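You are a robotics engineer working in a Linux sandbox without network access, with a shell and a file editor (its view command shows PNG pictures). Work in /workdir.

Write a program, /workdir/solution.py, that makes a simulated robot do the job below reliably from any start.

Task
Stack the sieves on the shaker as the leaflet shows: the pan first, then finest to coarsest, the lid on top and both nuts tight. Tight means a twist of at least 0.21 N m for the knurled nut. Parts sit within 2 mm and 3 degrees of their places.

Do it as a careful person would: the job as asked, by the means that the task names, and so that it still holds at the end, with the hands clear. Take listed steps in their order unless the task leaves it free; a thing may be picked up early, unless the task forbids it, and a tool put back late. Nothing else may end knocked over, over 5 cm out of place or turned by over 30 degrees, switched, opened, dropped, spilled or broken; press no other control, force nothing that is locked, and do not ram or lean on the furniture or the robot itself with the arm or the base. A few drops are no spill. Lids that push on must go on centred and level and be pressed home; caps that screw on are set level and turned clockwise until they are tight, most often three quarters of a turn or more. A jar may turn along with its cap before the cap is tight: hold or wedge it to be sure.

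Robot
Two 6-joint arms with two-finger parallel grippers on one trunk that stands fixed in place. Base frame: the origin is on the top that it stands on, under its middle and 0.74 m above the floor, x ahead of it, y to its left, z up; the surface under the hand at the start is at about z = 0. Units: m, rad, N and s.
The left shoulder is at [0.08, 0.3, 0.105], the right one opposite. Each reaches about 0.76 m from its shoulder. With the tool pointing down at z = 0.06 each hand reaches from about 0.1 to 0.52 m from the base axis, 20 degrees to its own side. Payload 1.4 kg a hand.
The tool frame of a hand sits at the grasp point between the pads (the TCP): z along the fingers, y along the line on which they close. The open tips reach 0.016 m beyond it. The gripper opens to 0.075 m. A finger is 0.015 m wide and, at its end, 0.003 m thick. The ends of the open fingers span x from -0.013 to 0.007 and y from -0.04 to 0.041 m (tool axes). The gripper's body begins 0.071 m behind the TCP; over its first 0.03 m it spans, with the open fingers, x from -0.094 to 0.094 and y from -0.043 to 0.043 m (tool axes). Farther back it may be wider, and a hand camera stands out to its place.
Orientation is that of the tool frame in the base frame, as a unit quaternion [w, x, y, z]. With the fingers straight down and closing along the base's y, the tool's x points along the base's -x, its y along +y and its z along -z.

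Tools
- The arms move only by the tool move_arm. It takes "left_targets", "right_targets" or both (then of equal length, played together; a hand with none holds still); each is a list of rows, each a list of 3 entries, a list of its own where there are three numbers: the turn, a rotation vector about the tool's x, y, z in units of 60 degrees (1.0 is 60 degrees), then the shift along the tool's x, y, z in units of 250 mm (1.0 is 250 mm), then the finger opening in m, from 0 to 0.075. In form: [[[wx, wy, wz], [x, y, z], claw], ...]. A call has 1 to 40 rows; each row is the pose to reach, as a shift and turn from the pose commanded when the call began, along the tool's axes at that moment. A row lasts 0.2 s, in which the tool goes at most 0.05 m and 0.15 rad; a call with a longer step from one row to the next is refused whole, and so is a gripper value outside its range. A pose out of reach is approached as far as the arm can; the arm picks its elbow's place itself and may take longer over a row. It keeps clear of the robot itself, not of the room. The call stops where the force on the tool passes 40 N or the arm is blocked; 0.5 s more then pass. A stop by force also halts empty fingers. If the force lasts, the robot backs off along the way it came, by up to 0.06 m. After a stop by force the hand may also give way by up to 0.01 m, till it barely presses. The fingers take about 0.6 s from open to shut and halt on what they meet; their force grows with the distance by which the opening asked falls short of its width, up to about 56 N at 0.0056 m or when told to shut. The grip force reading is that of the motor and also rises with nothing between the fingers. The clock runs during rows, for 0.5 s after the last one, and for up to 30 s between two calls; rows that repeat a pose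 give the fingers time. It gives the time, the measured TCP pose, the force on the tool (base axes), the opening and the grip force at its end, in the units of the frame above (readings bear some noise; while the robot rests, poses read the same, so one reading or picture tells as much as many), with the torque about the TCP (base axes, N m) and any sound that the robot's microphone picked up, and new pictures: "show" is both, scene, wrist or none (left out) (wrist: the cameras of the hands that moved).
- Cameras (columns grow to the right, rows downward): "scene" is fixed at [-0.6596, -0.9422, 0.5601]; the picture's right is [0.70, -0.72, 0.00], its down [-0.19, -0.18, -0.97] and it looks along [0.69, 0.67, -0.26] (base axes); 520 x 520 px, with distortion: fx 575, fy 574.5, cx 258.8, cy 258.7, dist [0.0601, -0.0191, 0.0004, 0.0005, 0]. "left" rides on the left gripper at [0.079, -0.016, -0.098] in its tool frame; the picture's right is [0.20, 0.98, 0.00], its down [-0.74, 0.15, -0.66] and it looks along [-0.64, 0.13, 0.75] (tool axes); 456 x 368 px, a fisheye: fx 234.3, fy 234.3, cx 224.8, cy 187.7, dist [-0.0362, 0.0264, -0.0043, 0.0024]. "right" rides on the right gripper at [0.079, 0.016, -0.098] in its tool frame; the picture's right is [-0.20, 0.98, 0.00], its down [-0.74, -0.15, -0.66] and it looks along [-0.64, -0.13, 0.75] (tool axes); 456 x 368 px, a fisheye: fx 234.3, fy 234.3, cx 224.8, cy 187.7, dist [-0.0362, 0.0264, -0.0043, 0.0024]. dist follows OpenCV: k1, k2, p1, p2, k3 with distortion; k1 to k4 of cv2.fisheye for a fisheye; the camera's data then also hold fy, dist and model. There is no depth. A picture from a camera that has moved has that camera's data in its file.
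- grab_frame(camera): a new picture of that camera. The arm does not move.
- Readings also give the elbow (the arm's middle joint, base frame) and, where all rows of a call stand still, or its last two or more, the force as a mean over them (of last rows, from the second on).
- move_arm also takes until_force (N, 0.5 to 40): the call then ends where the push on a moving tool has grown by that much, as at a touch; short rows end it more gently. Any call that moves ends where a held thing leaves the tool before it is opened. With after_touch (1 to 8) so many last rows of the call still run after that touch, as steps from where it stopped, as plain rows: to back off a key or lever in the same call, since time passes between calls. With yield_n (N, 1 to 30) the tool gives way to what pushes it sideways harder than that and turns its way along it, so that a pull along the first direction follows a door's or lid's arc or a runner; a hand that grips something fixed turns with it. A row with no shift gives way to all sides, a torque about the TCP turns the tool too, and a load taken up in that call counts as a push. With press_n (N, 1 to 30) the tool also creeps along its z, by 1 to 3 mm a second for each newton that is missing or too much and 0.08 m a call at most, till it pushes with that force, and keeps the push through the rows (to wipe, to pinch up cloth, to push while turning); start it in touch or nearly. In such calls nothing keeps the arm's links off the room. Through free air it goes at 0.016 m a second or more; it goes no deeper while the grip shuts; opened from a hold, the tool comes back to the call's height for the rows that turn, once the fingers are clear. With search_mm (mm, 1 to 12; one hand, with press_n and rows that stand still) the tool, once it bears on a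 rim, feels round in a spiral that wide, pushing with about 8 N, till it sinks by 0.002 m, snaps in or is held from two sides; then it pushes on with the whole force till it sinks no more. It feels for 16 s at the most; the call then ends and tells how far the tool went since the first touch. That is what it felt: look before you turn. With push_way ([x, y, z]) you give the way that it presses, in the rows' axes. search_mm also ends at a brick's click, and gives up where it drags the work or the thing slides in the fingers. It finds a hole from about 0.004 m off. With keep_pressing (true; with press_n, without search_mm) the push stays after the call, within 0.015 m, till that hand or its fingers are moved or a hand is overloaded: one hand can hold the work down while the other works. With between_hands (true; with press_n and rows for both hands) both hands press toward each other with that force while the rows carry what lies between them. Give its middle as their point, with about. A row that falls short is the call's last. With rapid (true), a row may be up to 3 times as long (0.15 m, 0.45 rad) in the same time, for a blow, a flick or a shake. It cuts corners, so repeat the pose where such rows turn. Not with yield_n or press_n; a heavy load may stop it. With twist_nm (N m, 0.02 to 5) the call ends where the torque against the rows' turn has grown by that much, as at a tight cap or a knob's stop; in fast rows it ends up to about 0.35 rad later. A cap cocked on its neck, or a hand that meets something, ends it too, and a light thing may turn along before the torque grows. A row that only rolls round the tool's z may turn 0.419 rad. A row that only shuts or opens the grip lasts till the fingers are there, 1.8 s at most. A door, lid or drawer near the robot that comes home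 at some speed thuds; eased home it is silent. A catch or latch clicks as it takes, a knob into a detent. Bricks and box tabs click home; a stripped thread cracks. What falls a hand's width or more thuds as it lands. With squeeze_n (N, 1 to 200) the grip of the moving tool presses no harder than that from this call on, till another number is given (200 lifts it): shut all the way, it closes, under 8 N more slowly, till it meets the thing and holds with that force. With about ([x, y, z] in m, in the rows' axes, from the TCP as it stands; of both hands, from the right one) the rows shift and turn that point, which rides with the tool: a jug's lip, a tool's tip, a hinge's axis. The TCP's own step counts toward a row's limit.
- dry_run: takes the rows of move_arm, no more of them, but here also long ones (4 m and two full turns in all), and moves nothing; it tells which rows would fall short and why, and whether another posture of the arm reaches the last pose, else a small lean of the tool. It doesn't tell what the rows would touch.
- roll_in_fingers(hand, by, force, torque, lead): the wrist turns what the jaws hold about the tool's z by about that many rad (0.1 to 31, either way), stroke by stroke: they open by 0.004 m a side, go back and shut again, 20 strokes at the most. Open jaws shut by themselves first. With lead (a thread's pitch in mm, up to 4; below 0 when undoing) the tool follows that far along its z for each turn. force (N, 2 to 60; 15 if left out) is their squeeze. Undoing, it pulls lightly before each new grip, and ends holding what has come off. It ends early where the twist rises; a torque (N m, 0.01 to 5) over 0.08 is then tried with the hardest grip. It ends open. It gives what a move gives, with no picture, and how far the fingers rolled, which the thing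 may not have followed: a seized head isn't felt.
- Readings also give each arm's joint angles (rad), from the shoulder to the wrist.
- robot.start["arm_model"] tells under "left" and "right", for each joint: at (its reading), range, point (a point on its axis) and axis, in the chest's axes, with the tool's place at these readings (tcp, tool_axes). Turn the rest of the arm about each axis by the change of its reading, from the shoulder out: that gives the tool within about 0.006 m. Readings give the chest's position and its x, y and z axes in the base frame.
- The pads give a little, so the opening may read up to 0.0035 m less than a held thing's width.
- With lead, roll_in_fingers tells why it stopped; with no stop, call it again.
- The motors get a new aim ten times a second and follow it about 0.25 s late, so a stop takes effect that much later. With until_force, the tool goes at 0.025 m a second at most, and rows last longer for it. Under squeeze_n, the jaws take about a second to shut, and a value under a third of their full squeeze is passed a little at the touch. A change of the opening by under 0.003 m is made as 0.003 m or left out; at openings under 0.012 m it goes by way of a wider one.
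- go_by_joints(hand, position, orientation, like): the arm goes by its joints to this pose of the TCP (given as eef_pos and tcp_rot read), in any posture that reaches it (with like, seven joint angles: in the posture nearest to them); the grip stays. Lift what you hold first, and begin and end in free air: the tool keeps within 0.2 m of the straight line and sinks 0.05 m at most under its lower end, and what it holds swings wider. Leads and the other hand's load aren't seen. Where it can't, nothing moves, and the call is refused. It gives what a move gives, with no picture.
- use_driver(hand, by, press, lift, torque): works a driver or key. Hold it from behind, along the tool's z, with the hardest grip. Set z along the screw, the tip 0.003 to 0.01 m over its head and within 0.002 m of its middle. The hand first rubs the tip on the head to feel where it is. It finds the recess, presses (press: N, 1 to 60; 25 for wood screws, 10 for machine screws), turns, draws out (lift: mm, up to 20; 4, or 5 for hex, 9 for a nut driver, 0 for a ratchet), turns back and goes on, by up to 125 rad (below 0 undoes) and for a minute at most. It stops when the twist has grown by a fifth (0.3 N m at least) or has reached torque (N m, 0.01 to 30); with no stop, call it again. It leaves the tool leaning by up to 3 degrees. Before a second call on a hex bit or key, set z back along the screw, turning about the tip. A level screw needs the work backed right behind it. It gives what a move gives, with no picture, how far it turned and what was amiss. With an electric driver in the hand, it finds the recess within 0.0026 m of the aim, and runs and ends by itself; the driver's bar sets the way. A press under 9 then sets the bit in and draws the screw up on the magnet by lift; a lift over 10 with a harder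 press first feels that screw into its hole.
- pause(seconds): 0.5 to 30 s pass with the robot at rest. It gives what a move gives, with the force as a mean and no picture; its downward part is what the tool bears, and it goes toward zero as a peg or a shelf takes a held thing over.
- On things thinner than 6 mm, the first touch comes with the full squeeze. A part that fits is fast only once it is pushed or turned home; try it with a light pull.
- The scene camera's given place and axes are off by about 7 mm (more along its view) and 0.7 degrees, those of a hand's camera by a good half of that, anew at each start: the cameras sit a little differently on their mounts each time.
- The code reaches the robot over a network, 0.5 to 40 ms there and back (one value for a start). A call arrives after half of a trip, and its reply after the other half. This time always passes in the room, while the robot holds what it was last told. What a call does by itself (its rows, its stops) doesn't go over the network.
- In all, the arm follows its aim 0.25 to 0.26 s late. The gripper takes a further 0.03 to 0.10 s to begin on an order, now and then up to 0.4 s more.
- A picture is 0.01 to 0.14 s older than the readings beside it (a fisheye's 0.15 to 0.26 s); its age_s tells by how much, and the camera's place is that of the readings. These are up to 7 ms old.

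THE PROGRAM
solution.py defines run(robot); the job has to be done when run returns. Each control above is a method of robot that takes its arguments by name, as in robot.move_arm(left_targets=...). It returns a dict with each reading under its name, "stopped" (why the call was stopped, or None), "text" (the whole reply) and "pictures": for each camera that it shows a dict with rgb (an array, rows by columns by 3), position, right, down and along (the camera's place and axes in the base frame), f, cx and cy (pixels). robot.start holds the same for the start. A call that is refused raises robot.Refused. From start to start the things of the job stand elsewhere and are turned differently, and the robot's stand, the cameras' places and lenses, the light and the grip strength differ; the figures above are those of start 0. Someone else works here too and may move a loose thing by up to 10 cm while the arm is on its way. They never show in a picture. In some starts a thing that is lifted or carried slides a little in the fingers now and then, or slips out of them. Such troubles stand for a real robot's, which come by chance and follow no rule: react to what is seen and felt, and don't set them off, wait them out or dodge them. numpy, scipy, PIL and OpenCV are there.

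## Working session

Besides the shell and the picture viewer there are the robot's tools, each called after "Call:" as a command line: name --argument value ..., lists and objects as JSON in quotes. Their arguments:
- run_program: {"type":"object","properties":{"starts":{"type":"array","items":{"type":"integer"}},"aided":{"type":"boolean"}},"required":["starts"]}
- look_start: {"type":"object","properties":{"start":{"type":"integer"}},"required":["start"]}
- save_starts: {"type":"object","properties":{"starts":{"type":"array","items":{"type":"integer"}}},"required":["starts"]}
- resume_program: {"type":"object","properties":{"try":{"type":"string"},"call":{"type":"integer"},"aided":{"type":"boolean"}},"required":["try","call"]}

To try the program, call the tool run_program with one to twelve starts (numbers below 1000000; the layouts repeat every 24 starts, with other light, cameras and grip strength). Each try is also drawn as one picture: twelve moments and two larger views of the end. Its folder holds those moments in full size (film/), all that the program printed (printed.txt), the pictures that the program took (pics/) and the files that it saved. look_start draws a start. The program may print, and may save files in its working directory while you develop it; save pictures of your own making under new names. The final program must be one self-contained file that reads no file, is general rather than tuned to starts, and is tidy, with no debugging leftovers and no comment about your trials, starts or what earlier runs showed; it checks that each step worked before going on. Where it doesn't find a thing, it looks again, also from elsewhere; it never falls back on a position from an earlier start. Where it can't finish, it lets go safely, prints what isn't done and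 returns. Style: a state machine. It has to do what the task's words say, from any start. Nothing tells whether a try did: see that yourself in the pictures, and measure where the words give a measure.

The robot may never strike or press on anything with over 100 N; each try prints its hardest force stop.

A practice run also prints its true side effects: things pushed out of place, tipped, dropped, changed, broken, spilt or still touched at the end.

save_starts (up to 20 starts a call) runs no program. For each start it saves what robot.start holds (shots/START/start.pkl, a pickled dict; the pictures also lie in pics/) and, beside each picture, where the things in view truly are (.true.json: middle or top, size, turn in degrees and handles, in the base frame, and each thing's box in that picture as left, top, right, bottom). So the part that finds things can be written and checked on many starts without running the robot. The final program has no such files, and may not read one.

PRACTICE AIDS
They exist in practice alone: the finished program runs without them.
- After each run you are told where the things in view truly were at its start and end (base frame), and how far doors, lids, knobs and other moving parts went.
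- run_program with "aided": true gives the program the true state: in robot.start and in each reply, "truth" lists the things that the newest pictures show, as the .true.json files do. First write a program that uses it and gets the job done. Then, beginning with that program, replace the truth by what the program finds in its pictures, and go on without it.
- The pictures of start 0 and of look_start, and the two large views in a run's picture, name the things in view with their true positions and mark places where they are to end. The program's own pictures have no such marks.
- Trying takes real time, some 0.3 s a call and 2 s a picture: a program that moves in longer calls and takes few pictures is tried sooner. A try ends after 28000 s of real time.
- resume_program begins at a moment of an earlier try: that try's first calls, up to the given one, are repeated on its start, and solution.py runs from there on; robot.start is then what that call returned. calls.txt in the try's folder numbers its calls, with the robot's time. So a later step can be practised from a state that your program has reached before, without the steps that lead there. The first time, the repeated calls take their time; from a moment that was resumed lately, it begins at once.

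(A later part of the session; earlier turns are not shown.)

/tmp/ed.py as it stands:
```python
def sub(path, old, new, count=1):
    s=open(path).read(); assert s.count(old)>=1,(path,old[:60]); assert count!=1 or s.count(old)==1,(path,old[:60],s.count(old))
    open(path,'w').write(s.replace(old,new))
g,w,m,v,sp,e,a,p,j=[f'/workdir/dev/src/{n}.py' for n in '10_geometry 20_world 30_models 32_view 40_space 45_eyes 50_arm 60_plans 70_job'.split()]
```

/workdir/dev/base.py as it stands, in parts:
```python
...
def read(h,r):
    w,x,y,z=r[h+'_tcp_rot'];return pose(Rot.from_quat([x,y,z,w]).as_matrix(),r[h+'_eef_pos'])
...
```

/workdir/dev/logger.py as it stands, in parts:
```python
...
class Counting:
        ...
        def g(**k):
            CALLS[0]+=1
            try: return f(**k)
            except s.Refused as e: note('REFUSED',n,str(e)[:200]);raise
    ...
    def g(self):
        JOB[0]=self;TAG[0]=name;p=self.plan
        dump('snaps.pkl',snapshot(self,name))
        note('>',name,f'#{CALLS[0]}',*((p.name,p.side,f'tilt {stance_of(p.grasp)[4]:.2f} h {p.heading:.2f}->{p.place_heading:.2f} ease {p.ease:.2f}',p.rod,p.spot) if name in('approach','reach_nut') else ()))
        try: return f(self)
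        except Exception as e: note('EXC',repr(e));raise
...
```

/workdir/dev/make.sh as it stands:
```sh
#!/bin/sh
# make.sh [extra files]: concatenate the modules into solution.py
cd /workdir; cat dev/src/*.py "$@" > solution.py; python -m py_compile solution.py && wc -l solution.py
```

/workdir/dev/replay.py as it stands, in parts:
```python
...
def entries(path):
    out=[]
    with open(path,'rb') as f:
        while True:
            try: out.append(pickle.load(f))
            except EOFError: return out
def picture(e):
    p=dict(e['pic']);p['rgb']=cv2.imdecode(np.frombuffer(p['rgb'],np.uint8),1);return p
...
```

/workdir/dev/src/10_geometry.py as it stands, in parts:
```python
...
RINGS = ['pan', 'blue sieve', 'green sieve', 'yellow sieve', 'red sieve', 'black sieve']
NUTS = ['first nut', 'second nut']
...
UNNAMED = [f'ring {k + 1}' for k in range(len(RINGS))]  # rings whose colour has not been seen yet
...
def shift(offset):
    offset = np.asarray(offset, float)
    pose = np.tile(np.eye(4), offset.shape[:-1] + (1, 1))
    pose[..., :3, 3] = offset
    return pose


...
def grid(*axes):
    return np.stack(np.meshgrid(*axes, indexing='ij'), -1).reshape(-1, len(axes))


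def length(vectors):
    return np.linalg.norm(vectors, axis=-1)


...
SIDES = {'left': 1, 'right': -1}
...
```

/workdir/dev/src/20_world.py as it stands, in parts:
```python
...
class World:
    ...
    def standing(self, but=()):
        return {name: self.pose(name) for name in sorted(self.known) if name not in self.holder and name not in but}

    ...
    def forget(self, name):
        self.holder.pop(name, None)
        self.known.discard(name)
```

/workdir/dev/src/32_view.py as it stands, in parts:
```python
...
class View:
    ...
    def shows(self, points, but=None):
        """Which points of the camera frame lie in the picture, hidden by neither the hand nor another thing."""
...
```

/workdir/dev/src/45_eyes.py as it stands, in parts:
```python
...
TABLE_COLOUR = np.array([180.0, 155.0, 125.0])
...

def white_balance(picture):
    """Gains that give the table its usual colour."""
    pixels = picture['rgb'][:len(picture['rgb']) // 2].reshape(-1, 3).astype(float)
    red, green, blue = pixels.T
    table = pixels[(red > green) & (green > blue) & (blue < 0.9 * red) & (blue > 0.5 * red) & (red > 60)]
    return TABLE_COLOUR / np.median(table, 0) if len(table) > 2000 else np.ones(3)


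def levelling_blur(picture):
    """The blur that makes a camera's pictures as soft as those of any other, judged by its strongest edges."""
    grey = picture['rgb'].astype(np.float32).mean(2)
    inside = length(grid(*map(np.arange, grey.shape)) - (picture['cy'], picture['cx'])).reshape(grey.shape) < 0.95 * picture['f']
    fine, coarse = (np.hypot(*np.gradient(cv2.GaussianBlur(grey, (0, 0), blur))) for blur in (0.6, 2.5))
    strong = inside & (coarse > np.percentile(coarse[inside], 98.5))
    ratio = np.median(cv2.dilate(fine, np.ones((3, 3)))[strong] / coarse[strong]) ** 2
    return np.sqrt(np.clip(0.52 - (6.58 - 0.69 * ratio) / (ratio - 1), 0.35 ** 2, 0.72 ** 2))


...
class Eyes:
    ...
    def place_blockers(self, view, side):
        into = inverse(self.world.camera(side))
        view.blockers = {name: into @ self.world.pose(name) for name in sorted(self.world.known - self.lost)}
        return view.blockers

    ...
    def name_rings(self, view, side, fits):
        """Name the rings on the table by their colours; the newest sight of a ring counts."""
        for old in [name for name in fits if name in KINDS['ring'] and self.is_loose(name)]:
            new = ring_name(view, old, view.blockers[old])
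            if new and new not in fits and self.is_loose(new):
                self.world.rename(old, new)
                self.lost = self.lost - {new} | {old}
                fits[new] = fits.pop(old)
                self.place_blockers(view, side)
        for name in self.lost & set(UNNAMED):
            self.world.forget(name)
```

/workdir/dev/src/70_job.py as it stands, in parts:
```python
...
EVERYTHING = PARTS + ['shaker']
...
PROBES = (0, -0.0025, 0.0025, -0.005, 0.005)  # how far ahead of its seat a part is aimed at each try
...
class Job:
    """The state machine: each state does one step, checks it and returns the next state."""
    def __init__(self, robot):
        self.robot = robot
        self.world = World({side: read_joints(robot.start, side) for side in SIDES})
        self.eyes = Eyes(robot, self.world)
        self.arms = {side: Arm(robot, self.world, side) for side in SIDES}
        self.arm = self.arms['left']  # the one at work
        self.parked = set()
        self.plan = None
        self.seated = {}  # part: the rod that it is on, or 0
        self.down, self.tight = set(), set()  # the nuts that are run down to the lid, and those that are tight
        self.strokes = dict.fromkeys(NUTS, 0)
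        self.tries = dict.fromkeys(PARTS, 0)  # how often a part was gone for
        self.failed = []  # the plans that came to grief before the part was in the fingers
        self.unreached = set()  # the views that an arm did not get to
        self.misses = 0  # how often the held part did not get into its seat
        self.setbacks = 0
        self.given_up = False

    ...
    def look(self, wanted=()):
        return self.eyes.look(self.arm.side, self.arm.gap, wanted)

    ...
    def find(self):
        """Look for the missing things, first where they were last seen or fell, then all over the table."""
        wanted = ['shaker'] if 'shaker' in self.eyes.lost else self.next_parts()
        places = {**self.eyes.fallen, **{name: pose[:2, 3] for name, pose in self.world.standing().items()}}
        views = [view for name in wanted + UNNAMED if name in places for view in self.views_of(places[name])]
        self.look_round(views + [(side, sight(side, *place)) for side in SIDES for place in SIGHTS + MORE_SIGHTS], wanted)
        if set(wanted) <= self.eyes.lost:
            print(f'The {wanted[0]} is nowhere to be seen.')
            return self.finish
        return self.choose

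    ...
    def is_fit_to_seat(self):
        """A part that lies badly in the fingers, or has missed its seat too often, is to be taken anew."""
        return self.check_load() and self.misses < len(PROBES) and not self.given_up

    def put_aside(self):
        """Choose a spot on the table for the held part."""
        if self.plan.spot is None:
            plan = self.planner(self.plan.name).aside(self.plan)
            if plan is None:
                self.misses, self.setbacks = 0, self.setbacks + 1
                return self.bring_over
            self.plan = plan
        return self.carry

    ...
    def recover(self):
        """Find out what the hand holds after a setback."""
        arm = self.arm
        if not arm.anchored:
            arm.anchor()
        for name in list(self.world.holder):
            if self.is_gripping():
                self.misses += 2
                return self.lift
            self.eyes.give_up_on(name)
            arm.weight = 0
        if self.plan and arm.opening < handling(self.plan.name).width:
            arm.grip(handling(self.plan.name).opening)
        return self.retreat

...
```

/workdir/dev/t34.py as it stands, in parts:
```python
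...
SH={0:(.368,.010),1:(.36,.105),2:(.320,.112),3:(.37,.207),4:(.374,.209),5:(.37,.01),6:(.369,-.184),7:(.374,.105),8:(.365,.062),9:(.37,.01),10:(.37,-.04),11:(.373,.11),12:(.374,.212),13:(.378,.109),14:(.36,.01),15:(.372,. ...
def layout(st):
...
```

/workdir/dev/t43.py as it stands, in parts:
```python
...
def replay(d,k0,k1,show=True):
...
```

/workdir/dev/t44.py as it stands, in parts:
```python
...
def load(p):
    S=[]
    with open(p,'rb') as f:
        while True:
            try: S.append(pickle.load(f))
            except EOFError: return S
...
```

View /workdir/view/a.png

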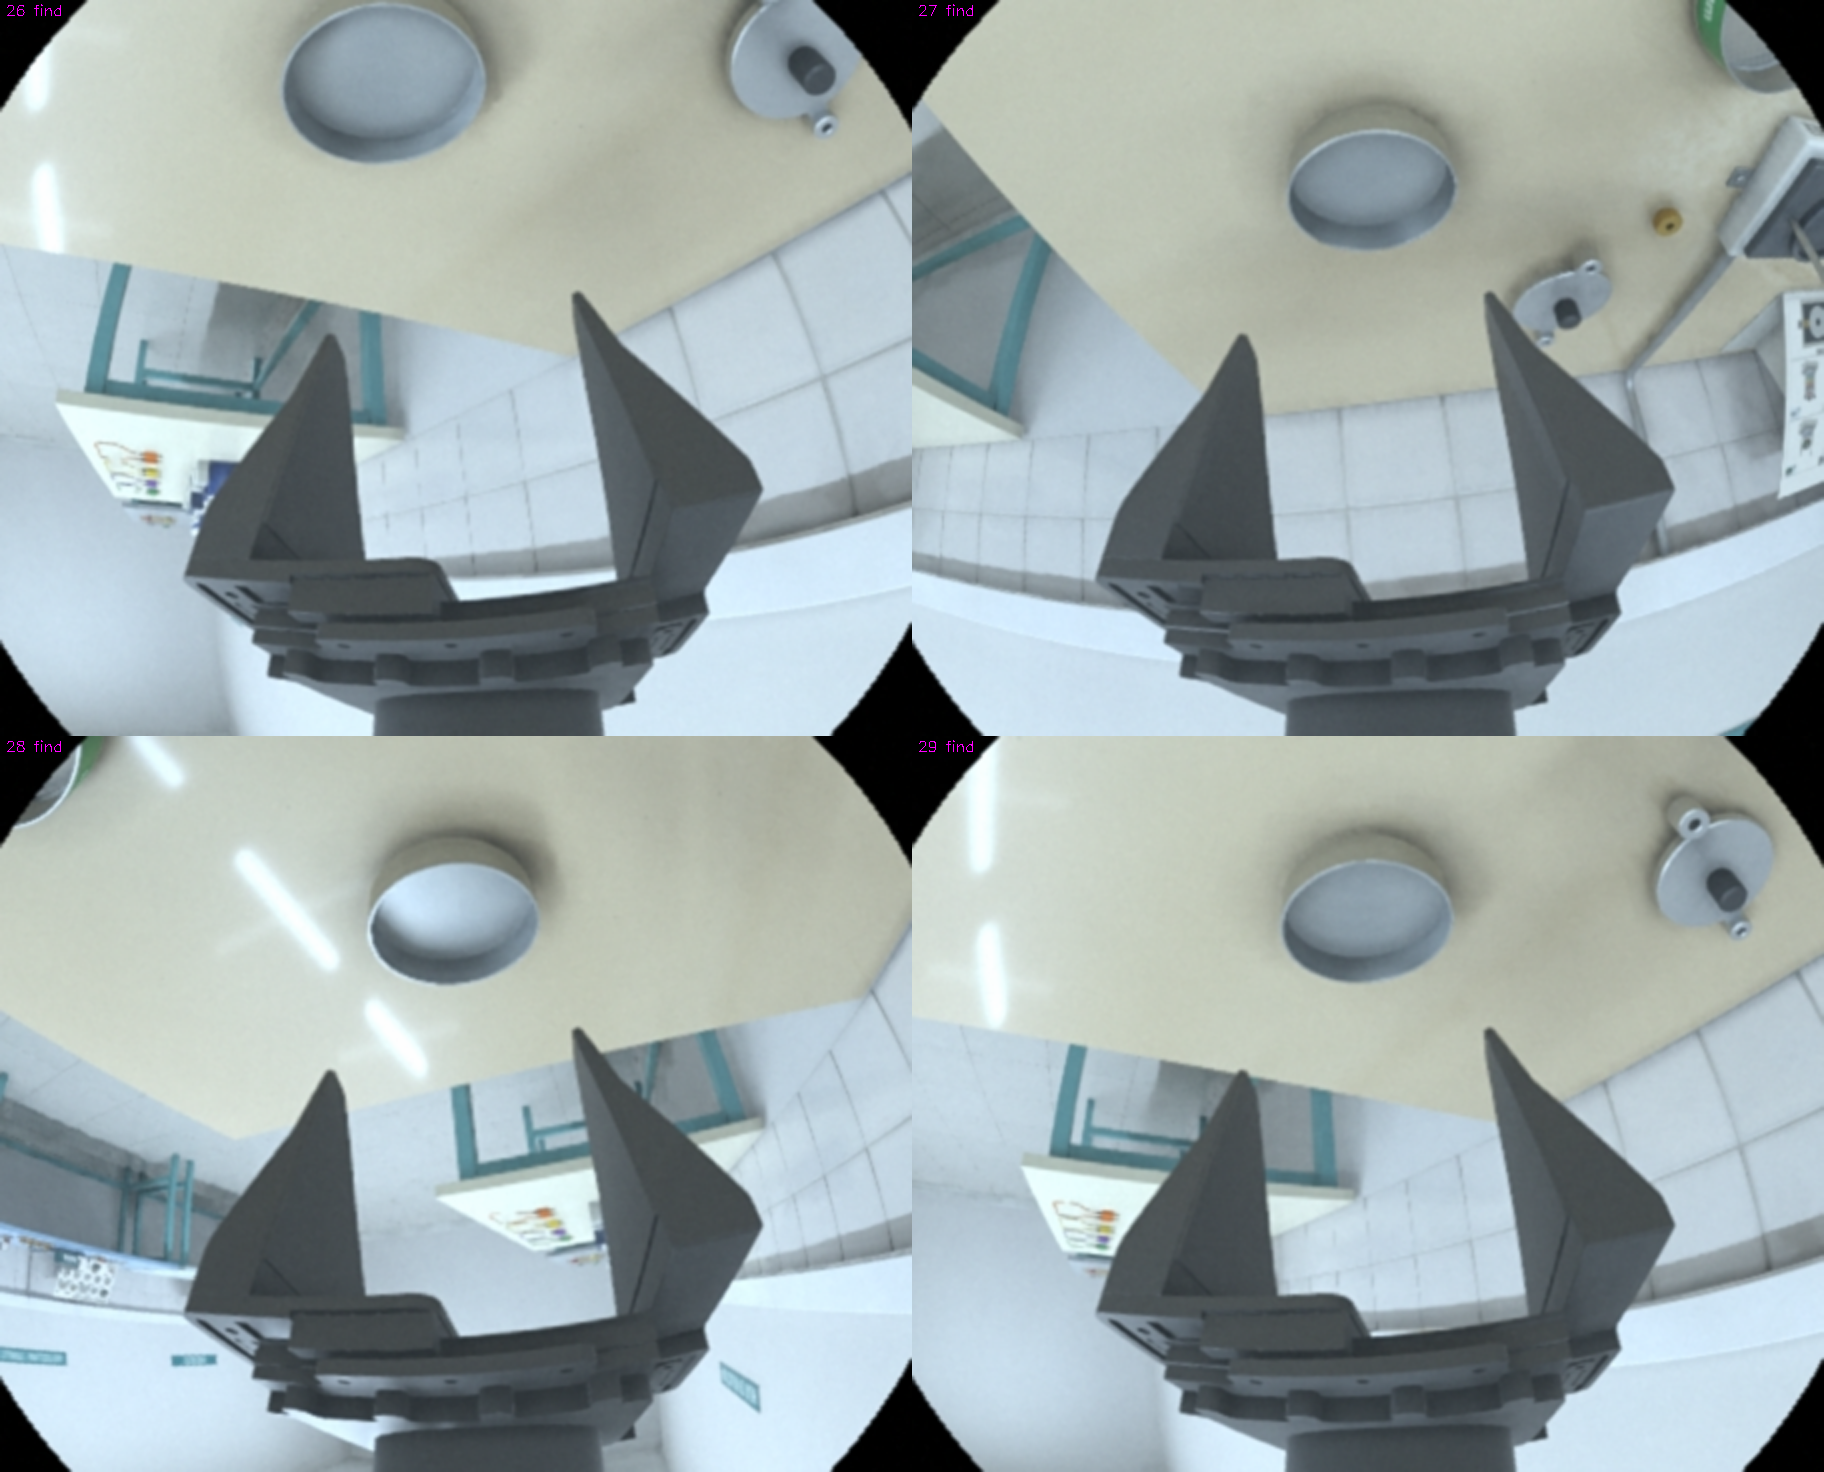

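```bash
cd /workdir; export OMP_NUM_THREADS=1 OPENBLAS_NUM_THREADS=1; cat > dev/t59.py <<'EOF'
# white balance over all start pictures
exec(open('/workdir/dev/replay.py').read())
def wb2(picture):
    pixels = cv2.blur(picture['rgb'], (5, 5))[:len(picture['rgb']) // 2].reshape(-1, 3).astype(float)
    pixels = pixels[(pixels.min(1) > 40) & (pixels.max(1) < 250)]
    hues = np.log(pixels[:, [0, 2]] / pixels[:, 1:2])
    warmth = hues[:, 0] - hues[:, 1]
    table = (warmth > np.percentile(warmth, 70)) & (warmth < np.percentile(warmth, 90))
    for _ in range(3):
        table = length(hues - np.median(hues[table], 0)) < 0.05
    wb2.share=table.mean()
    return TABLE_COLOUR / np.median(pixels[table], 0)
def pics():
    for d in sorted(glob.glob('/workdir/shots/*'),key=lambda s:int(s.split('/')[-1])):
        S=pickle.load(open(d+'/start.pkl','rb'))
        for s in SIDES: yield d.split('/')[-1]+s[0],S['pictures'][s]
    for d in sorted(glob.glob('/workdir/runs/02[567]_*')):
        with open(d+'/log.pkl','rb') as f:
            for _ in range(2): e=pickle.load(f);yield d[-2:]+e['side'][0],picture(e)
if __name__=='__main__':
  rows=[]
  for n,p in pics():
    a,b=white_balance(p),wb2(p);r=b/a;t=TABLE_COLOUR/b;rows.append((wb2.share,t[0]/t[1],t[2]/t[1],t[1]))
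    if abs(r[0]/r[1]-1)>.012 or abs(r[2]/r[1]-1)>.012 or abs(r[1]-1)>.08 or wb2.share<.35: print(n,(TABLE_COLOUR/a).round(),t.round(),f'share {wb2.share:.2f}')
  print(np.percentile(rows,[0,5,50,95,100],axis=0))
EOF
python dev/t59.py
```

```text
0l [160. 140. 122.] [171. 150. 126.] share 0.65
4l [158. 142. 121.] [176. 158. 131.] share 0.44
13l [164. 145. 125.] [177. 156. 131.] share 0.54
15r [173. 152. 127.] [175. 154. 127.] share 0.68
30l [144. 126. 106.] [147. 127. 106.] share 0.76
32l [171. 147. 124.] [183. 156. 129.] share 0.63
37l [155. 140. 118.] [169. 151. 124.] share 0.53
41l [175. 157. 138.] [185. 165. 141.] share 0.42
24l [155. 140. 118.] [164. 148. 122.] share 0.64
28l [129. 118. 102.] [140. 128. 108.] share 0.46
48l [181. 161. 139.] [194. 173. 145.] share 0.66
52l [149. 135. 114.] [161. 145. 120.] share 0.48
54r [180. 155. 125.] [191. 198. 183.] share 0.88
[[  0.399    0.9646   0.8    120.    ]
 [  0.4577   1.0511   0.8159 135.    ]
 [  0.7292   1.1044   0.8524 160.    ]
 [  0.8718   1.1512   0.9058 183.05  ]
 [  0.9216   1.1806   0.9242 198.    ]]
```

```bash
cd /workdir; export OMP_NUM_THREADS=1 OPENBLAS_NUM_THREADS=1; cat > dev/t60.py <<'EOF'
__name__='x';exec(open('/workdir/dev/t59.py').read())
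for d in sorted(glob.glob('/workdir/runs/02[57]_*')):
    E=entries(d+'/log.pkl');out=d[-2:]
    for s in SIDES:
        T=np.array([TABLE_COLOUR/wb2(picture(e)) for e in E if e['side']==s and e['tag'] in('wake','draw_back','survey','approach','take')][:14])
        H=np.log(T[:,[0,2]]/T[:,1:2]);m=np.median(H,0)
        out+=f'  {s[0]} n{len(H):2d} first-med {(H[0]-m).round(3)} second {(H[1]-m).round(3)} maxdev {np.abs(H-m).max(0).round(3)} g {T[0,1]:.0f}/{T[:,1].min():.0f}..{T[:,1].max():.0f}'
    print(out,flush=True)
EOF
python dev/t60.py
```

```text
26  l n14 first-med [ 0.006 -0.004] second [-0.001  0.001] maxdev [0.015 0.024] g 152/128..166  r n 6 first-med [-0.003  0.001] second [-0.002 -0.001] maxdev [0.005 0.005] g 181/154..181
27  l n14 first-med [-0.    -0.009] second [0.004 0.002] maxdev [0.009 0.021] g 144/119..155  r n 6 first-med [-0.    -0.001] second [-0.002 -0.004] maxdev [0.004 0.005] g 154/145..164
29  l n14 first-med [0.001 0.   ] second [0.005 0.   ] maxdev [0.017 0.017] g 154/140..169  r n13 first-med [ 0.    -0.001] second [-0.006 -0.006] maxdev [0.008 0.01 ] g 171/131..171
30  l n11 first-med [ 0.009 -0.005] second [0. 0.] maxdev [0.024 0.048] g 127/127..150  r n14 first-med [-0.003 -0.003] second [0.001 0.003] maxdev [0.016 0.026] g 156/113..156
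31  l n14 first-med [-0.004 -0.003] second [-0.006  0.004] maxdev [0.01  0.011] g 157/130..172  r n12 first-med [-0.001  0.001] second [-0.004 -0.004] maxdev [0.009 0.016] g 171/156..184
32  l n14 first-med [ 0.004 -0.004] second [0.002 0.006] maxdev [0.01  0.015] g 156/133..171  r n11 first-med [-0.004 -0.004] second [0.002 0.001] maxdev [0.005 0.012] g 153/127..176
33  l n14 first-med [0.005 0.   ] second [-0.001  0.001] maxdev [0.007 0.007] g 153/138..159  r n14 first-med [ 0.001 -0.001] second [0.001 0.002] maxdev [0.004 0.006] g 177/164..194
34  l n14 first-med [ 0.004 -0.001] second [-0.002  0.001] maxdev [0.013 0.026] g 154/136..164  r n14 first-med [-0.     0.007] second [-0.001  0.001] maxdev [0.014 0.009] g 173/148..188
35  l n14 first-med [ 0.001 -0.001] second [-0.004 -0.001] maxdev [0.009 0.009] g 155/133..159  r n13 first-med [ 0.001 -0.   ] second [-0.002 -0.   ] maxdev [0.005 0.01 ] g 179/159..196
37  l n14 first-med [0.001 0.001] second [0.002 0.003] maxdev [0.007 0.009] g 151/139..167  r n14 first-med [ 0. -0.] second [0.001 0.   ] maxdev [0.009 0.017] g 147/125..147
38  l n12 first-med [0.002 0.   ] second [0.002 0.   ] maxdev [0.011 0.009] g 162/142..180  r n 6 first-med [-0.003  0.006] second [0.001 0.002] maxdev [0.003 0.006] g 168/163..172
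41  l n14 first-med [-0.002  0.002] second [-0.     0.001] maxdev [0.008 0.007] g 165/150..171  r n 7 first-med [ 0.    -0.003] second [0.004 0.   ] maxdev [0.004 0.003] g 183/163..190
48  l n14 first-med [-0.001 -0.001] second [-0.  0.] maxdev [0.008 0.011] g 173/129..177  r n14 first-med [0.003 0.   ] second [-0.001 -0.005] maxdev [0.006 0.016] g 184/163..200
49  l n14 first-med [-0.001 -0.004] second [0.    0.004] maxdev [0.006 0.009] g 152/128..167  r n13 first-med [ 0.    -0.003] second [-0.    -0.001] maxdev [0.014 0.017] g 172/135..174
50  l n14 first-med [ 0.004 -0.013] second [ 0.001 -0.002] maxdev [0.015 0.018] g 141/126..163  r n 6 first-med [ 0.004 -0.   ] second [-0.  0.] maxdev [0.006 0.002] g 159/128..166
51  l n14 first-med [ 0.003 -0.004] second [-0.005  0.004] maxdev [0.011 0.021] g 162/136..176  r n 9 first-med [-0.002 -0.007] second [ 0.001 -0.005] maxdev [0.016 0.027] g 159/134..181
52  l n14 first-med [ 0.002 -0.003] second [ 0.001 -0.001] maxdev [0.006 0.018] g 145/130..158  r n 8 first-med [ 0.002 -0.001] second [-0.001 -0.001] maxdev [0.004 0.005] g 160/154..166
54  l n12 first-med [-0.001 -0.006] second [ 0.007 -0.002] maxdev [0.007 0.007] g 120/108..123  r n14 first-med [-0.002  0.   ] second [ 0.    -0.003] maxdev [0.011 0.006] g 198/160..204
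59  l n14 first-med [ 0.    -0.006] second [-0.002 -0.007] maxdev [0.006 0.012] g 149/119..169  r n13 first-med [ 0.002 -0.   ] second [ 0.001 -0.004] maxdev [0.01  0.007] g 149/121..156
60  l n14 first-med [-0.004 -0.002] second [0.001 0.   ] maxdev [0.009 0.012] g 154/130..180  r n10 first-med [-0.     0.004] second [-0.    -0.003] maxdev [0.004 0.009] g 177/145..179
61  l n14 first-med [ 0.001 -0.001] second [ 0.002 -0.003] maxdev [0.01  0.007] g 170/153..189  r n14 first-med [-0.002 -0.008] second [ 0.002 -0.005] maxdev [0.014 0.012] g 174/156..178
63  l n14 first-med [0.001 0.002] second [ 0.001 -0.005] maxdev [0.013 0.008] g 146/126..160  r n 3 first-med [-0.006  0.   ] second [0. 0.] maxdev [0.006 0.003] g 158/153..158
69  l n14 first-med [ 0.    -0.001] second [ 0.002 -0.007] maxdev [0.013 0.023] g 164/142..170  r n14 first-med [-0.    -0.001] second [0.    0.001] maxdev [0.011 0.011] g 148/132..164
70  l n14 first-med [0.002 0.003] second [-0.002  0.   ] maxdev [0.016 0.026] g 164/142..175  r n10 first-med [ 0.    -0.003] second [ 0.002 -0.   ] maxdev [0.008 0.007] g 164/149..187
```

```bash
cd /workdir; cat > /tmp/e4.py <<'EOF'
exec(open('/tmp/ed.py').read())
s=open(e).read();i=s.index('def white_balance');k=s.index('def levelling_blur')
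s=s[:i]+'''def white_balance(picture):
    """Gains that give the table its usual colour. It is the warmer part of what the picture's upper half shows."""
    pixels = cv2.blur(picture['rgb'], (5, 5))[:len(picture['rgb']) // 2].reshape(-1, 3).astype(float)
    pixels = pixels[(pixels.min(1) > 40) & (pixels.max(1) < 250)]
    hues = np.log(pixels[:, [0, 2]] / pixels[:, [1]])
    warmth = hues[:, 0] - hues[:, 1]
    table = (warmth >= np.percentile(warmth, 70)) & (warmth <= np.percentile(warmth, 90))
    for _ in range(3):
        table = length(hues - np.median(hues[table], 0)) < 0.05
    return TABLE_COLOUR / np.median(pixels[table], 0)


'''+s[k:]
open(e,'w').write(s)
sub(e,'''                self.world.rename(old, new)
                self.lost = self.lost - {new} | {old}
                fits[new] = fits.pop(old)
                self.place_blockers(view, side)
        for name in self.lost & set(UNNAMED):
            self.world.forget(name)
''','''                self.rename(old, new)
                fits[new] = fits.pop(old)
                self.place_blockers(view, side)
        for name in self.lost & set(UNNAMED):
            self.world.forget(name)

    def name_last_ring(self):
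        """If one ring is missing and one is left without a name, they are the same."""
        unnamed, missing = set(UNNAMED) - self.lost, set(RINGS) & self.lost
        if len(unnamed) == len(missing) == 1:
            self.rename(*unnamed, *missing)

    def rename(self, old, new):
        self.world.rename(old, new)
        self.lost = self.lost - {new} | {old}
''')
sub(j,'''        if set(wanted) <= self.eyes.lost:
''','''        self.eyes.name_last_ring()
        if set(wanted) <= self.eyes.lost:
''')
# separate counts for misses and hitches
sub(j,'''        self.misses = 0  # how often the held part did not get into its seat
''','''        self.misses = self.hitches = 0  # how often the held part did not get into its seat, and its other setbacks
''')
sub(j,'''        self.misses = 0
        return self.lift''','''        self.misses = self.hitches = 0
        return self.lift''')
sub(j,"self.misses < len(PROBES) and","self.misses + 2 * self.hitches < len(PROBES) and")
sub(j,"self.misses, self.setbacks = 0, self.setbacks + 1","self.misses, self.hitches, self.setbacks = 0, 0, self.setbacks + 1")
sub(j,"                self.misses += 2\n","                self.hitches += 1\n")
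EOF
python /tmp/e4.py && ./dev/make.sh
```

```text
2198 solution.py
```

Call:
save_starts --starts '[1000,1001,1002,1003,1004,1005,1006,1007,1008,1009,1010,1011,1012,1013,1014,1015,1016,1017,1018,1019]'

```text
shots/1000: start.pkl, pics/000_scene.true.json, pics/000_right.true.json, pics/000_left.true.json
shots/1001: start.pkl, pics/000_scene.true.json, pics/000_right.true.json, pics/000_left.true.json
shots/1002: start.pkl, pics/000_scene.true.json, pics/000_right.true.json, pics/000_left.true.json
shots/1003: start.pkl, pics/000_scene.true.json, pics/000_right.true.json, pics/000_left.true.json
shots/1004: start.pkl, pics/000_scene.true.json, pics/000_right.true.json, pics/000_left.true.json
shots/1005: start.pkl, pics/000_scene.true.json, pics/000_right.true.json, pics/000_left.true.json
shots/1006: start.pkl, pics/000_scene.true.json, pics/000_right.true.json, pics/000_left.true.json
shots/1007: start.pkl, pics/000_scene.true.json, pics/000_right.true.json, pics/000_left.true.json
shots/1008: start.pkl, pics/000_scene.true.json, pics/000_right.true.json, pics/000_left.true.json
shots/1009: start.pkl, pics/000_scene.true.json, pics/000_right.true.json, pics/000_left.true.json
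shots/1010: start.pkl, pics/000_scene.true.json, pics/000_right.true.json, pics/000_left.true.json
shots/1011: start.pkl, pics/000_scene.true.json, pics/000_right.true.json, pics/000_left.true.json
shots/1012: start.pkl, pics/000_scene.true.json, pics/000_right.true.json, pics/000_left.true.json
shots/1013: start.pkl, pics/000_scene.true.json, pics/000_right.true.json, pics/000_left.true.json
shots/1014: start.pkl, pics/000_scene.true.json, pics/000_right.true.json, pics/000_left.true.json
shots/1015: start.pkl, pics/000_scene.true.json, pics/000_right.true.json, pics/000_left.true.json
shots/1016: start.pkl, pics/000_scene.true.json, pics/000_right.true.json, pics/000_left.true.json
shots/1017: start.pkl, pics/000_scene.true.json, pics/000_right.true.json, pics/000_left.true.json
shots/1018: start.pkl, pics/000_scene.true.json, pics/000_right.true.json, pics/000_left.true.json
shots/1019: start.pkl, pics/000_scene.true.json, pics/000_right.true.json, pics/000_left.true.json
```

Call:
save_starts --starts '[1020,1021,1022,1023,1024,1025,1026,1027,1028,1029,1030,1031,1032,1033,1034,1035,1036,1037,1038,1039]'

```text
shots/1020: start.pkl, pics/000_scene.true.json, pics/000_right.true.json, pics/000_left.true.json
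shots/1021: start.pkl, pics/000_scene.true.json, pics/000_right.true.json, pics/000_left.true.json
shots/1022: start.pkl, pics/000_scene.true.json, pics/000_right.true.json, pics/000_left.true.json
shots/1023: start.pkl, pics/000_scene.true.json, pics/000_right.true.json, pics/000_left.true.json
shots/1024: start.pkl, pics/000_scene.true.json, pics/000_right.true.json, pics/000_left.true.json
shots/1025: start.pkl, pics/000_scene.true.json, pics/000_right.true.json, pics/000_left.true.json
shots/1026: start.pkl, pics/000_scene.true.json, pics/000_right.true.json, pics/000_left.true.json
shots/1027: start.pkl, pics/000_scene.true.json, pics/000_right.true.json, pics/000_left.true.json
shots/1028: start.pkl, pics/000_scene.true.json, pics/000_right.true.json, pics/000_left.true.json
shots/1029: start.pkl, pics/000_scene.true.json, pics/000_right.true.json, pics/000_left.true.json
shots/1030: start.pkl, pics/000_scene.true.json, pics/000_right.true.json, pics/000_left.true.json
shots/1031: start.pkl, pics/000_scene.true.json, pics/000_right.true.json, pics/000_left.true.json
shots/1032: start.pkl, pics/000_scene.true.json, pics/000_right.true.json, pics/000_left.true.json
shots/1033: start.pkl, pics/000_scene.true.json, pics/000_right.true.json, pics/000_left.true.json
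shots/1034: start.pkl, pics/000_scene.true.json, pics/000_right.true.json, pics/000_left.true.json
shots/1035: start.pkl, pics/000_scene.true.json, pics/000_right.true.json, pics/000_left.true.json
shots/1036: start.pkl, pics/000_scene.true.json, pics/000_right.true.json, pics/000_left.true.json
shots/1037: start.pkl, pics/000_scene.true.json, pics/000_right.true.json, pics/000_left.true.json
shots/1038: start.pkl, pics/000_scene.true.json, pics/000_right.true.json, pics/000_left.true.json
shots/1039: start.pkl, pics/000_scene.true.json, pics/000_right.true.json, pics/000_left.true.json
```

Call:
save_starts --starts '[1040,1041,1042,1043,1044,1045,1046,1047,1048,1049,1050,1051,1052,1053,1054,1055,1056,1057,1058,1059]'

```text
shots/1040: start.pkl, pics/000_scene.true.json, pics/000_right.true.json, pics/000_left.true.json
shots/1041: start.pkl, pics/000_scene.true.json, pics/000_right.true.json, pics/000_left.true.json
shots/1042: start.pkl, pics/000_scene.true.json, pics/000_right.true.json, pics/000_left.true.json
shots/1043: start.pkl, pics/000_scene.true.json, pics/000_right.true.json, pics/000_left.true.json
shots/1044: start.pkl, pics/000_scene.true.json, pics/000_right.true.json, pics/000_left.true.json
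shots/1045: start.pkl, pics/000_scene.true.json, pics/000_right.true.json, pics/000_left.true.json
shots/1046: start.pkl, pics/000_scene.true.json, pics/000_right.true.json, pics/000_left.true.json
shots/1047: start.pkl, pics/000_scene.true.json, pics/000_right.true.json, pics/000_left.true.json
shots/1048: start.pkl, pics/000_scene.true.json, pics/000_right.true.json, pics/000_left.true.json
shots/1049: start.pkl, pics/000_scene.true.json, pics/000_right.true.json, pics/000_left.true.json
shots/1050: start.pkl, pics/000_scene.true.json, pics/000_right.true.json, pics/000_left.true.json
shots/1051: start.pkl, pics/000_scene.true.json, pics/000_right.true.json, pics/000_left.true.json
shots/1052: start.pkl, pics/000_scene.true.json, pics/000_right.true.json, pics/000_left.true.json
shots/1053: start.pkl, pics/000_scene.true.json, pics/000_right.true.json, pics/000_left.true.json
shots/1054: start.pkl, pics/000_scene.true.json, pics/000_right.true.json, pics/000_left.true.json
shots/1055: start.pkl, pics/000_scene.true.json, pics/000_right.true.json, pics/000_left.true.json
shots/1056: start.pkl, pics/000_scene.true.json, pics/000_right.true.json, pics/000_left.true.json
shots/1057: start.pkl, pics/000_scene.true.json, pics/000_right.true.json, pics/000_left.true.json
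shots/1058: start.pkl, pics/000_scene.true.json, pics/000_right.true.json, pics/000_left.true.json
shots/1059: start.pkl, pics/000_scene.true.json, pics/000_right.true.json, pics/000_left.true.json
```

Call:
save_starts --starts '[1060,1061,1062,1063,1064,1065,1066,1067,1068,1069,1070,1071,1072,1073,1074,1075,1076,1077,1078,1079]'

```text
shots/1060: start.pkl, pics/000_scene.true.json, pics/000_right.true.json, pics/000_left.true.json
shots/1061: start.pkl, pics/000_scene.true.json, pics/000_right.true.json, pics/000_left.true.json
shots/1062: start.pkl, pics/000_scene.true.json, pics/000_right.true.json, pics/000_left.true.json
shots/1063: start.pkl, pics/000_scene.true.json, pics/000_right.true.json, pics/000_left.true.json
shots/1064: start.pkl, pics/000_scene.true.json, pics/000_right.true.json, pics/000_left.true.json
shots/1065: start.pkl, pics/000_scene.true.json, pics/000_right.true.json, pics/000_left.true.json
shots/1066: start.pkl, pics/000_scene.true.json, pics/000_right.true.json, pics/000_left.true.json
shots/1067: start.pkl, pics/000_scene.true.json, pics/000_right.true.json, pics/000_left.true.json
shots/1068: start.pkl, pics/000_scene.true.json, pics/000_right.true.json, pics/000_left.true.json
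shots/1069: start.pkl, pics/000_scene.true.json, pics/000_right.true.json, pics/000_left.true.json
shots/1070: start.pkl, pics/000_scene.true.json, pics/000_right.true.json, pics/000_left.true.json
shots/1071: start.pkl, pics/000_scene.true.json, pics/000_right.true.json, pics/000_left.true.json
shots/1072: start.pkl, pics/000_scene.true.json, pics/000_right.true.json, pics/000_left.true.json
shots/1073: start.pkl, pics/000_scene.true.json, pics/000_right.true.json, pics/000_left.true.json
shots/1074: start.pkl, pics/000_scene.true.json, pics/000_right.true.json, pics/000_left.true.json
shots/1075: start.pkl, pics/000_scene.true.json, pics/000_right.true.json, pics/000_left.true.json
shots/1076: start.pkl, pics/000_scene.true.json, pics/000_right.true.json, pics/000_left.true.json
shots/1077: start.pkl, pics/000_scene.true.json, pics/000_right.true.json, pics/000_left.true.json
shots/1078: start.pkl, pics/000_scene.true.json, pics/000_right.true.json, pics/000_left.true.json
shots/1079: start.pkl, pics/000_scene.true.json, pics/000_right.true.json, pics/000_left.true.json
```

Call:
save_starts --starts '[1080,1081,1082,1083,1084,1085,1086,1087,1088,1089,1090,1091,1092,1093,1094,1095,1096,1097,1098,1099]'

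```text
shots/1080: start.pkl, pics/000_scene.true.json, pics/000_right.true.json, pics/000_left.true.json
shots/1081: start.pkl, pics/000_scene.true.json, pics/000_right.true.json, pics/000_left.true.json
shots/1082: start.pkl, pics/000_scene.true.json, pics/000_right.true.json, pics/000_left.true.json
shots/1083: start.pkl, pics/000_scene.true.json, pics/000_right.true.json, pics/000_left.true.json
shots/1084: start.pkl, pics/000_scene.true.json, pics/000_right.true.json, pics/000_left.true.json
shots/1085: start.pkl, pics/000_scene.true.json, pics/000_right.true.json, pics/000_left.true.json
shots/1086: start.pkl, pics/000_scene.true.json, pics/000_right.true.json, pics/000_left.true.json
shots/1087: start.pkl, pics/000_scene.true.json, pics/000_right.true.json, pics/000_left.true.json
shots/1088: start.pkl, pics/000_scene.true.json, pics/000_right.true.json, pics/000_left.true.json
shots/1089: start.pkl, pics/000_scene.true.json, pics/000_right.true.json, pics/000_left.true.json
shots/1090: start.pkl, pics/000_scene.true.json, pics/000_right.true.json, pics/000_left.true.json
shots/1091: start.pkl, pics/000_scene.true.json, pics/000_right.true.json, pics/000_left.true.json
shots/1092: start.pkl, pics/000_scene.true.json, pics/000_right.true.json, pics/000_left.true.json
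shots/1093: start.pkl, pics/000_scene.true.json, pics/000_right.true.json, pics/000_left.true.json
shots/1094: start.pkl, pics/000_scene.true.json, pics/000_right.true.json, pics/000_left.true.json
shots/1095: start.pkl, pics/000_scene.true.json, pics/000_right.true.json, pics/000_left.true.json
shots/1096: start.pkl, pics/000_scene.true.json, pics/000_right.true.json, pics/000_left.true.json
shots/1097: start.pkl, pics/000_scene.true.json, pics/000_right.true.json, pics/000_left.true.json
shots/1098: start.pkl, pics/000_scene.true.json, pics/000_right.true.json, pics/000_left.true.json
shots/1099: start.pkl, pics/000_scene.true.json, pics/000_right.true.json, pics/000_left.true.json
```

Call:
save_starts --starts '[1100,1101,1102,1103,1104,1105,1106,1107,1108,1109,1110,1111,1112,1113,1114,1115,1116,1117,1118,1119]'

```text
shots/1100: start.pkl, pics/000_scene.true.json, pics/000_right.true.json, pics/000_left.true.json
shots/1101: start.pkl, pics/000_scene.true.json, pics/000_right.true.json, pics/000_left.true.json
shots/1102: start.pkl, pics/000_scene.true.json, pics/000_right.true.json, pics/000_left.true.json
shots/1103: start.pkl, pics/000_scene.true.json, pics/000_right.true.json, pics/000_left.true.json
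shots/1104: start.pkl, pics/000_scene.true.json, pics/000_right.true.json, pics/000_left.true.json
shots/1105: start.pkl, pics/000_scene.true.json, pics/000_right.true.json, pics/000_left.true.json
shots/1106: start.pkl, pics/000_scene.true.json, pics/000_right.true.json, pics/000_left.true.json
shots/1107: start.pkl, pics/000_scene.true.json, pics/000_right.true.json, pics/000_left.true.json
shots/1108: start.pkl, pics/000_scene.true.json, pics/000_right.true.json, pics/000_left.true.json
shots/1109: start.pkl, pics/000_scene.true.json, pics/000_right.true.json, pics/000_left.true.json
shots/1110: start.pkl, pics/000_scene.true.json, pics/000_right.true.json, pics/000_left.true.json
shots/1111: start.pkl, pics/000_scene.true.json, pics/000_right.true.json, pics/000_left.true.json
shots/1112: start.pkl, pics/000_scene.true.json, pics/000_right.true.json, pics/000_left.true.json
shots/1113: start.pkl, pics/000_scene.true.json, pics/000_right.true.json, pics/000_left.true.json
shots/1114: start.pkl, pics/000_scene.true.json, pics/000_right.true.json, pics/000_left.true.json
shots/1115: start.pkl, pics/000_scene.true.json, pics/000_right.true.json, pics/000_left.true.json
shots/1116: start.pkl, pics/000_scene.true.json, pics/000_right.true.json, pics/000_left.true.json
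shots/1117: start.pkl, pics/000_scene.true.json, pics/000_right.true.json, pics/000_left.true.json
shots/1118: start.pkl, pics/000_scene.true.json, pics/000_right.true.json, pics/000_left.true.json
shots/1119: start.pkl, pics/000_scene.true.json, pics/000_right.true.json, pics/000_left.true.json
```

```bash
cd /workdir; export OMP_NUM_THREADS=1 OPENBLAS_NUM_THREADS=1; cat > dev/t61.py <<'EOF'
# camera statistics over the saved starts
exec(open('/workdir/dev/replay.py').read())
def pics():
    for d in sorted(glob.glob('/workdir/shots/*'),key=lambda s:int(s.split('/')[-1])):
        S=pickle.load(open(d+'/start.pkl','rb'))
        for s in SIDES: yield d.split('/')[-1]+s[0],S['pictures'][s],S
    for d in sorted(glob.glob('/workdir/runs/02[57]_*')):
        with open(d+'/log.pkl','rb') as f:
            for _ in range(2): e=pickle.load(f);yield 'run'+d[-2:]+e['side'][0],picture(e),None
def stats(p):
    t=TABLE_COLOUR/white_balance(p);g=p['rgb'].astype(np.float32).mean(2)
    inside = length(grid(*map(np.arange, g.shape)) - (p['cy'], p['cx'])).reshape(g.shape) < 0.95 * p['f']
    fine, coarse = (np.hypot(*np.gradient(cv2.GaussianBlur(g, (0, 0), b))) for b in (0.6, 2.5))
    strong = inside & (coarse > np.percentile(coarse[inside], 98.5));ratio = np.median(cv2.dilate(fine, np.ones((3, 3)))[strong] / coarse[strong]) ** 2
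    noise=np.median(np.abs(g-cv2.blur(g,(5,5)))[inside])*1.48
    return t[0]/t[1],t[2]/t[1],t[1],ratio,noise/t[1]*100,(p['rgb'].max(2)>250)[inside].mean(),p['f']
if __name__=='__main__':
    N,R=zip(*[(n,stats(p)) for n,p,_ in pics()]);R=np.array(R);run=np.array([n.startswith('run') for n in N])
    for k,l in enumerate('r/g b/g bright ratio noise sat f'.split()):
        o=np.argsort(R[:,k]);print(l,'runs',R[run,k].min().round(2),R[run,k].max().round(2),'| low',[(N[i],round(float(R[i,k]),2)) for i in o[:5]],'high',[(N[i],round(float(R[i,k]),2)) for i in o[-5:]])
EOF
python dev/t61.py; python - <<'EOF'
import json,glob
for st in (1000,1024,1048,1072,1096,16):
    print(st,[(t['name'][:6],t['centre'][:2]) for t in json.load(open(f'/workdir/shots/{st}/pics/000_scene.true.json'))][:5])
EOF
```

```text
r/g runs 0.96 1.18 | low [('run54r', 0.96), ('1029l', 0.98), ('1063r', 1.0), ('1071r', 1.01), ('1022l', 1.01)] high [('1112l', 1.19), ('1108l', 1.19), ('1043l', 1.21), ('1087r', 1.21), ('1020l', 1.21)]
b/g runs 0.81 0.92 | low [('1049r', 0.8), ('2l', 0.8), ('1087r', 0.8), ('run51r', 0.81), ('1112l', 0.81)] high [('run60r', 0.92), ('1022l', 0.92), ('run54r', 0.92), ('1071l', 0.94), ('1029l', 0.95)]
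bright runs 120.0 198.0 | low [('1101l', 114.0), ('run54l', 120.0), ('1036r', 123.0), ('1107l', 123.0), ('1060r', 124.0)] high [('1008l', 192.0), ('1037l', 194.0), ('1078l', 195.0), ('run54r', 198.0), ('1065r', 206.0)]
ratio runs 4.67 10.36 | low [('run37l', 4.67), ('run52r', 4.76), ('1008r', 4.8), ('1006r', 4.85), ('1083r', 4.93)] high [('1089l', 10.31), ('run26r', 10.36), ('1115l', 10.38), ('1066l', 10.5), ('1049l', 11.35)]
noise runs 0.52 2.07 | low [('1106r', 0.46), ('10r', 0.49), ('23r', 0.5), ('14r', 0.5), ('1100r', 0.5)] high [('1084l', 1.96), ('13l', 1.96), ('1036r', 2.05), ('run52l', 2.07), ('1093l', 2.1)]
sat runs 0.0 0.0 | low [('1085r', 0.0), ('1090r', 0.0), ('1090l', 0.0), ('1089r', 0.0), ('1088r', 0.0)] high [('1073l', 0.01), ('1114l', 0.02), ('1037l', 0.02), ('1041l', 0.02), ('1008l', 0.03)]
f runs 234.3 234.3 | low [('0l', 234.3), ('0r', 234.3), ('1l', 234.3), ('1r', 234.3), ('2l', 234.3)] high [('run63r', 234.3), ('run69l', 234.3), ('run69r', 234.3), ('run70l', 234.3), ('run70r', 234.3)]Traceback (most recent call last):
  File "<stdin>", line 3, in <module>
TypeError: string indices must be integers, not 'str'
```

```bash
cd /workdir; export OMP_NUM_THREADS=1 OPENBLAS_NUM_THREADS=1; python -c "
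import json;t=json.load(open('/workdir/shots/1000/pics/000_scene.true.json'));print(type(t),list(t)[:5])"
cat > dev/t62.py <<'EOF'
# wake on the saved starts against the truth
__name__='x';exec(open('/workdir/dev/t34.py').read())
class R: pass
for st in range(1000,1120):
    r=R();r.start=pickle.load(open(f'/workdir/shots/{st}/start.pkl','rb'));job=Job(r);T=layout(st);out=f'{st}:';t=time.time();bad=''
    for s,a in job.arms.items(): job.eyes.look(s,a.gap,EVERYTHING,r.start['pictures'][s])
    for n,P in job.world.standing(job.eyes.lost).items():
        c=[Q for m,Q in T.items() if m==n or n in UNNAMED and m in RINGS or n in NUTS and m in NUTS] if n!='shaker' else [shift([*SH[st%24],0])]
        err=min([length(P[:2,3]-Q[:2,3]) for Q in c],default=9);out+=f' {n[:3]}:{1000*err:.0f}';bad+='!'*(err>.045)
    print(out,sorted(job.eyes.mounted),bad,f'{time.time()-t:.0f}s',flush=True)
EOF
nohup nice python dev/t62.py > /tmp/t62.txt 2>&1 &
sleep 45; cat /tmp/t62.txt; ./dev/make.sh
```

```text
<class 'dict'> ['time_s', 'things']
Traceback (most recent call last):
  File "/workdir/dev/t62.py", line 9, in <module>
    err=min([length(P[:2,3]-Q[:2,3]) for Q in c],default=9);out+=f' {n[:3]}:{1000*err:.0f}';bad+='!'*(err>.045)
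                                                                                                 ~~~^^~~~~~~~~~
TypeError: can't multiply sequence by non-int of type 'numpy.bool'
2198 solution.py
```

```bash
cd /workdir; export OMP_NUM_THREADS=1 OPENBLAS_NUM_THREADS=1; sed -i "s/'!'\*(err>.045)/'!'*int(err>.045)/" dev/t62.py; nohup nice python dev/t62.py > /tmp/t62.txt 2>&1 &
sleep 30; cat /tmp/t62.txt; cd /workdir; awk 'length>130{print FILENAME": "FNR": "length}' solution.py; awk '{if(length>120)n++}END{print n}' solution.py; python - <<'EOF'
import ast,re
src=open('/workdir/solution.py').read();tree=ast.parse(src)
names=set()
for n in ast.walk(tree):
    if isinstance(n,(ast.FunctionDef,ast.ClassDef)): names.add(n.name)
    if isinstance(n,ast.Name) and isinstance(n.ctx,ast.Store): names.add(n.id)
    if isinstance(n,ast.Attribute) and isinstance(n.ctx,ast.Store): names.add(n.attr)
    if isinstance(n,ast.arg): names.add(n.arg)
print([n for n in sorted(names) if len(re.findall(r'\b'+n+r'\b',src))<2])
for f in ast.walk(tree):
    if isinstance(f,ast.FunctionDef):
        st={n.id for n in ast.walk(f) if isinstance(n,ast.Name) and isinstance(n.ctx,ast.Store)}|{a.arg for a in f.args.args};ld={n.id for n in ast.walk(f) if isinstance(n,ast.Name) and isinstance(n.ctx,ast.Load)}
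        if st-ld-{'_','self'}: print(f.name,st-ld-{'_','self'})
EOF
```

```text
1000: bla:4 fir:14 lid:10 sec:4 sha:10 yel:4 ['left', 'right']  9s
1001: blu:5 lid:14 red:2 sha:4 yel:4 ['left', 'right']  8s
solution.py: 723: 132
solution.py: 873: 141
solution.py: 1160: 137
solution.py: 1504: 134
solution.py: 1598: 133
solution.py: 1624: 134
46
[]
```

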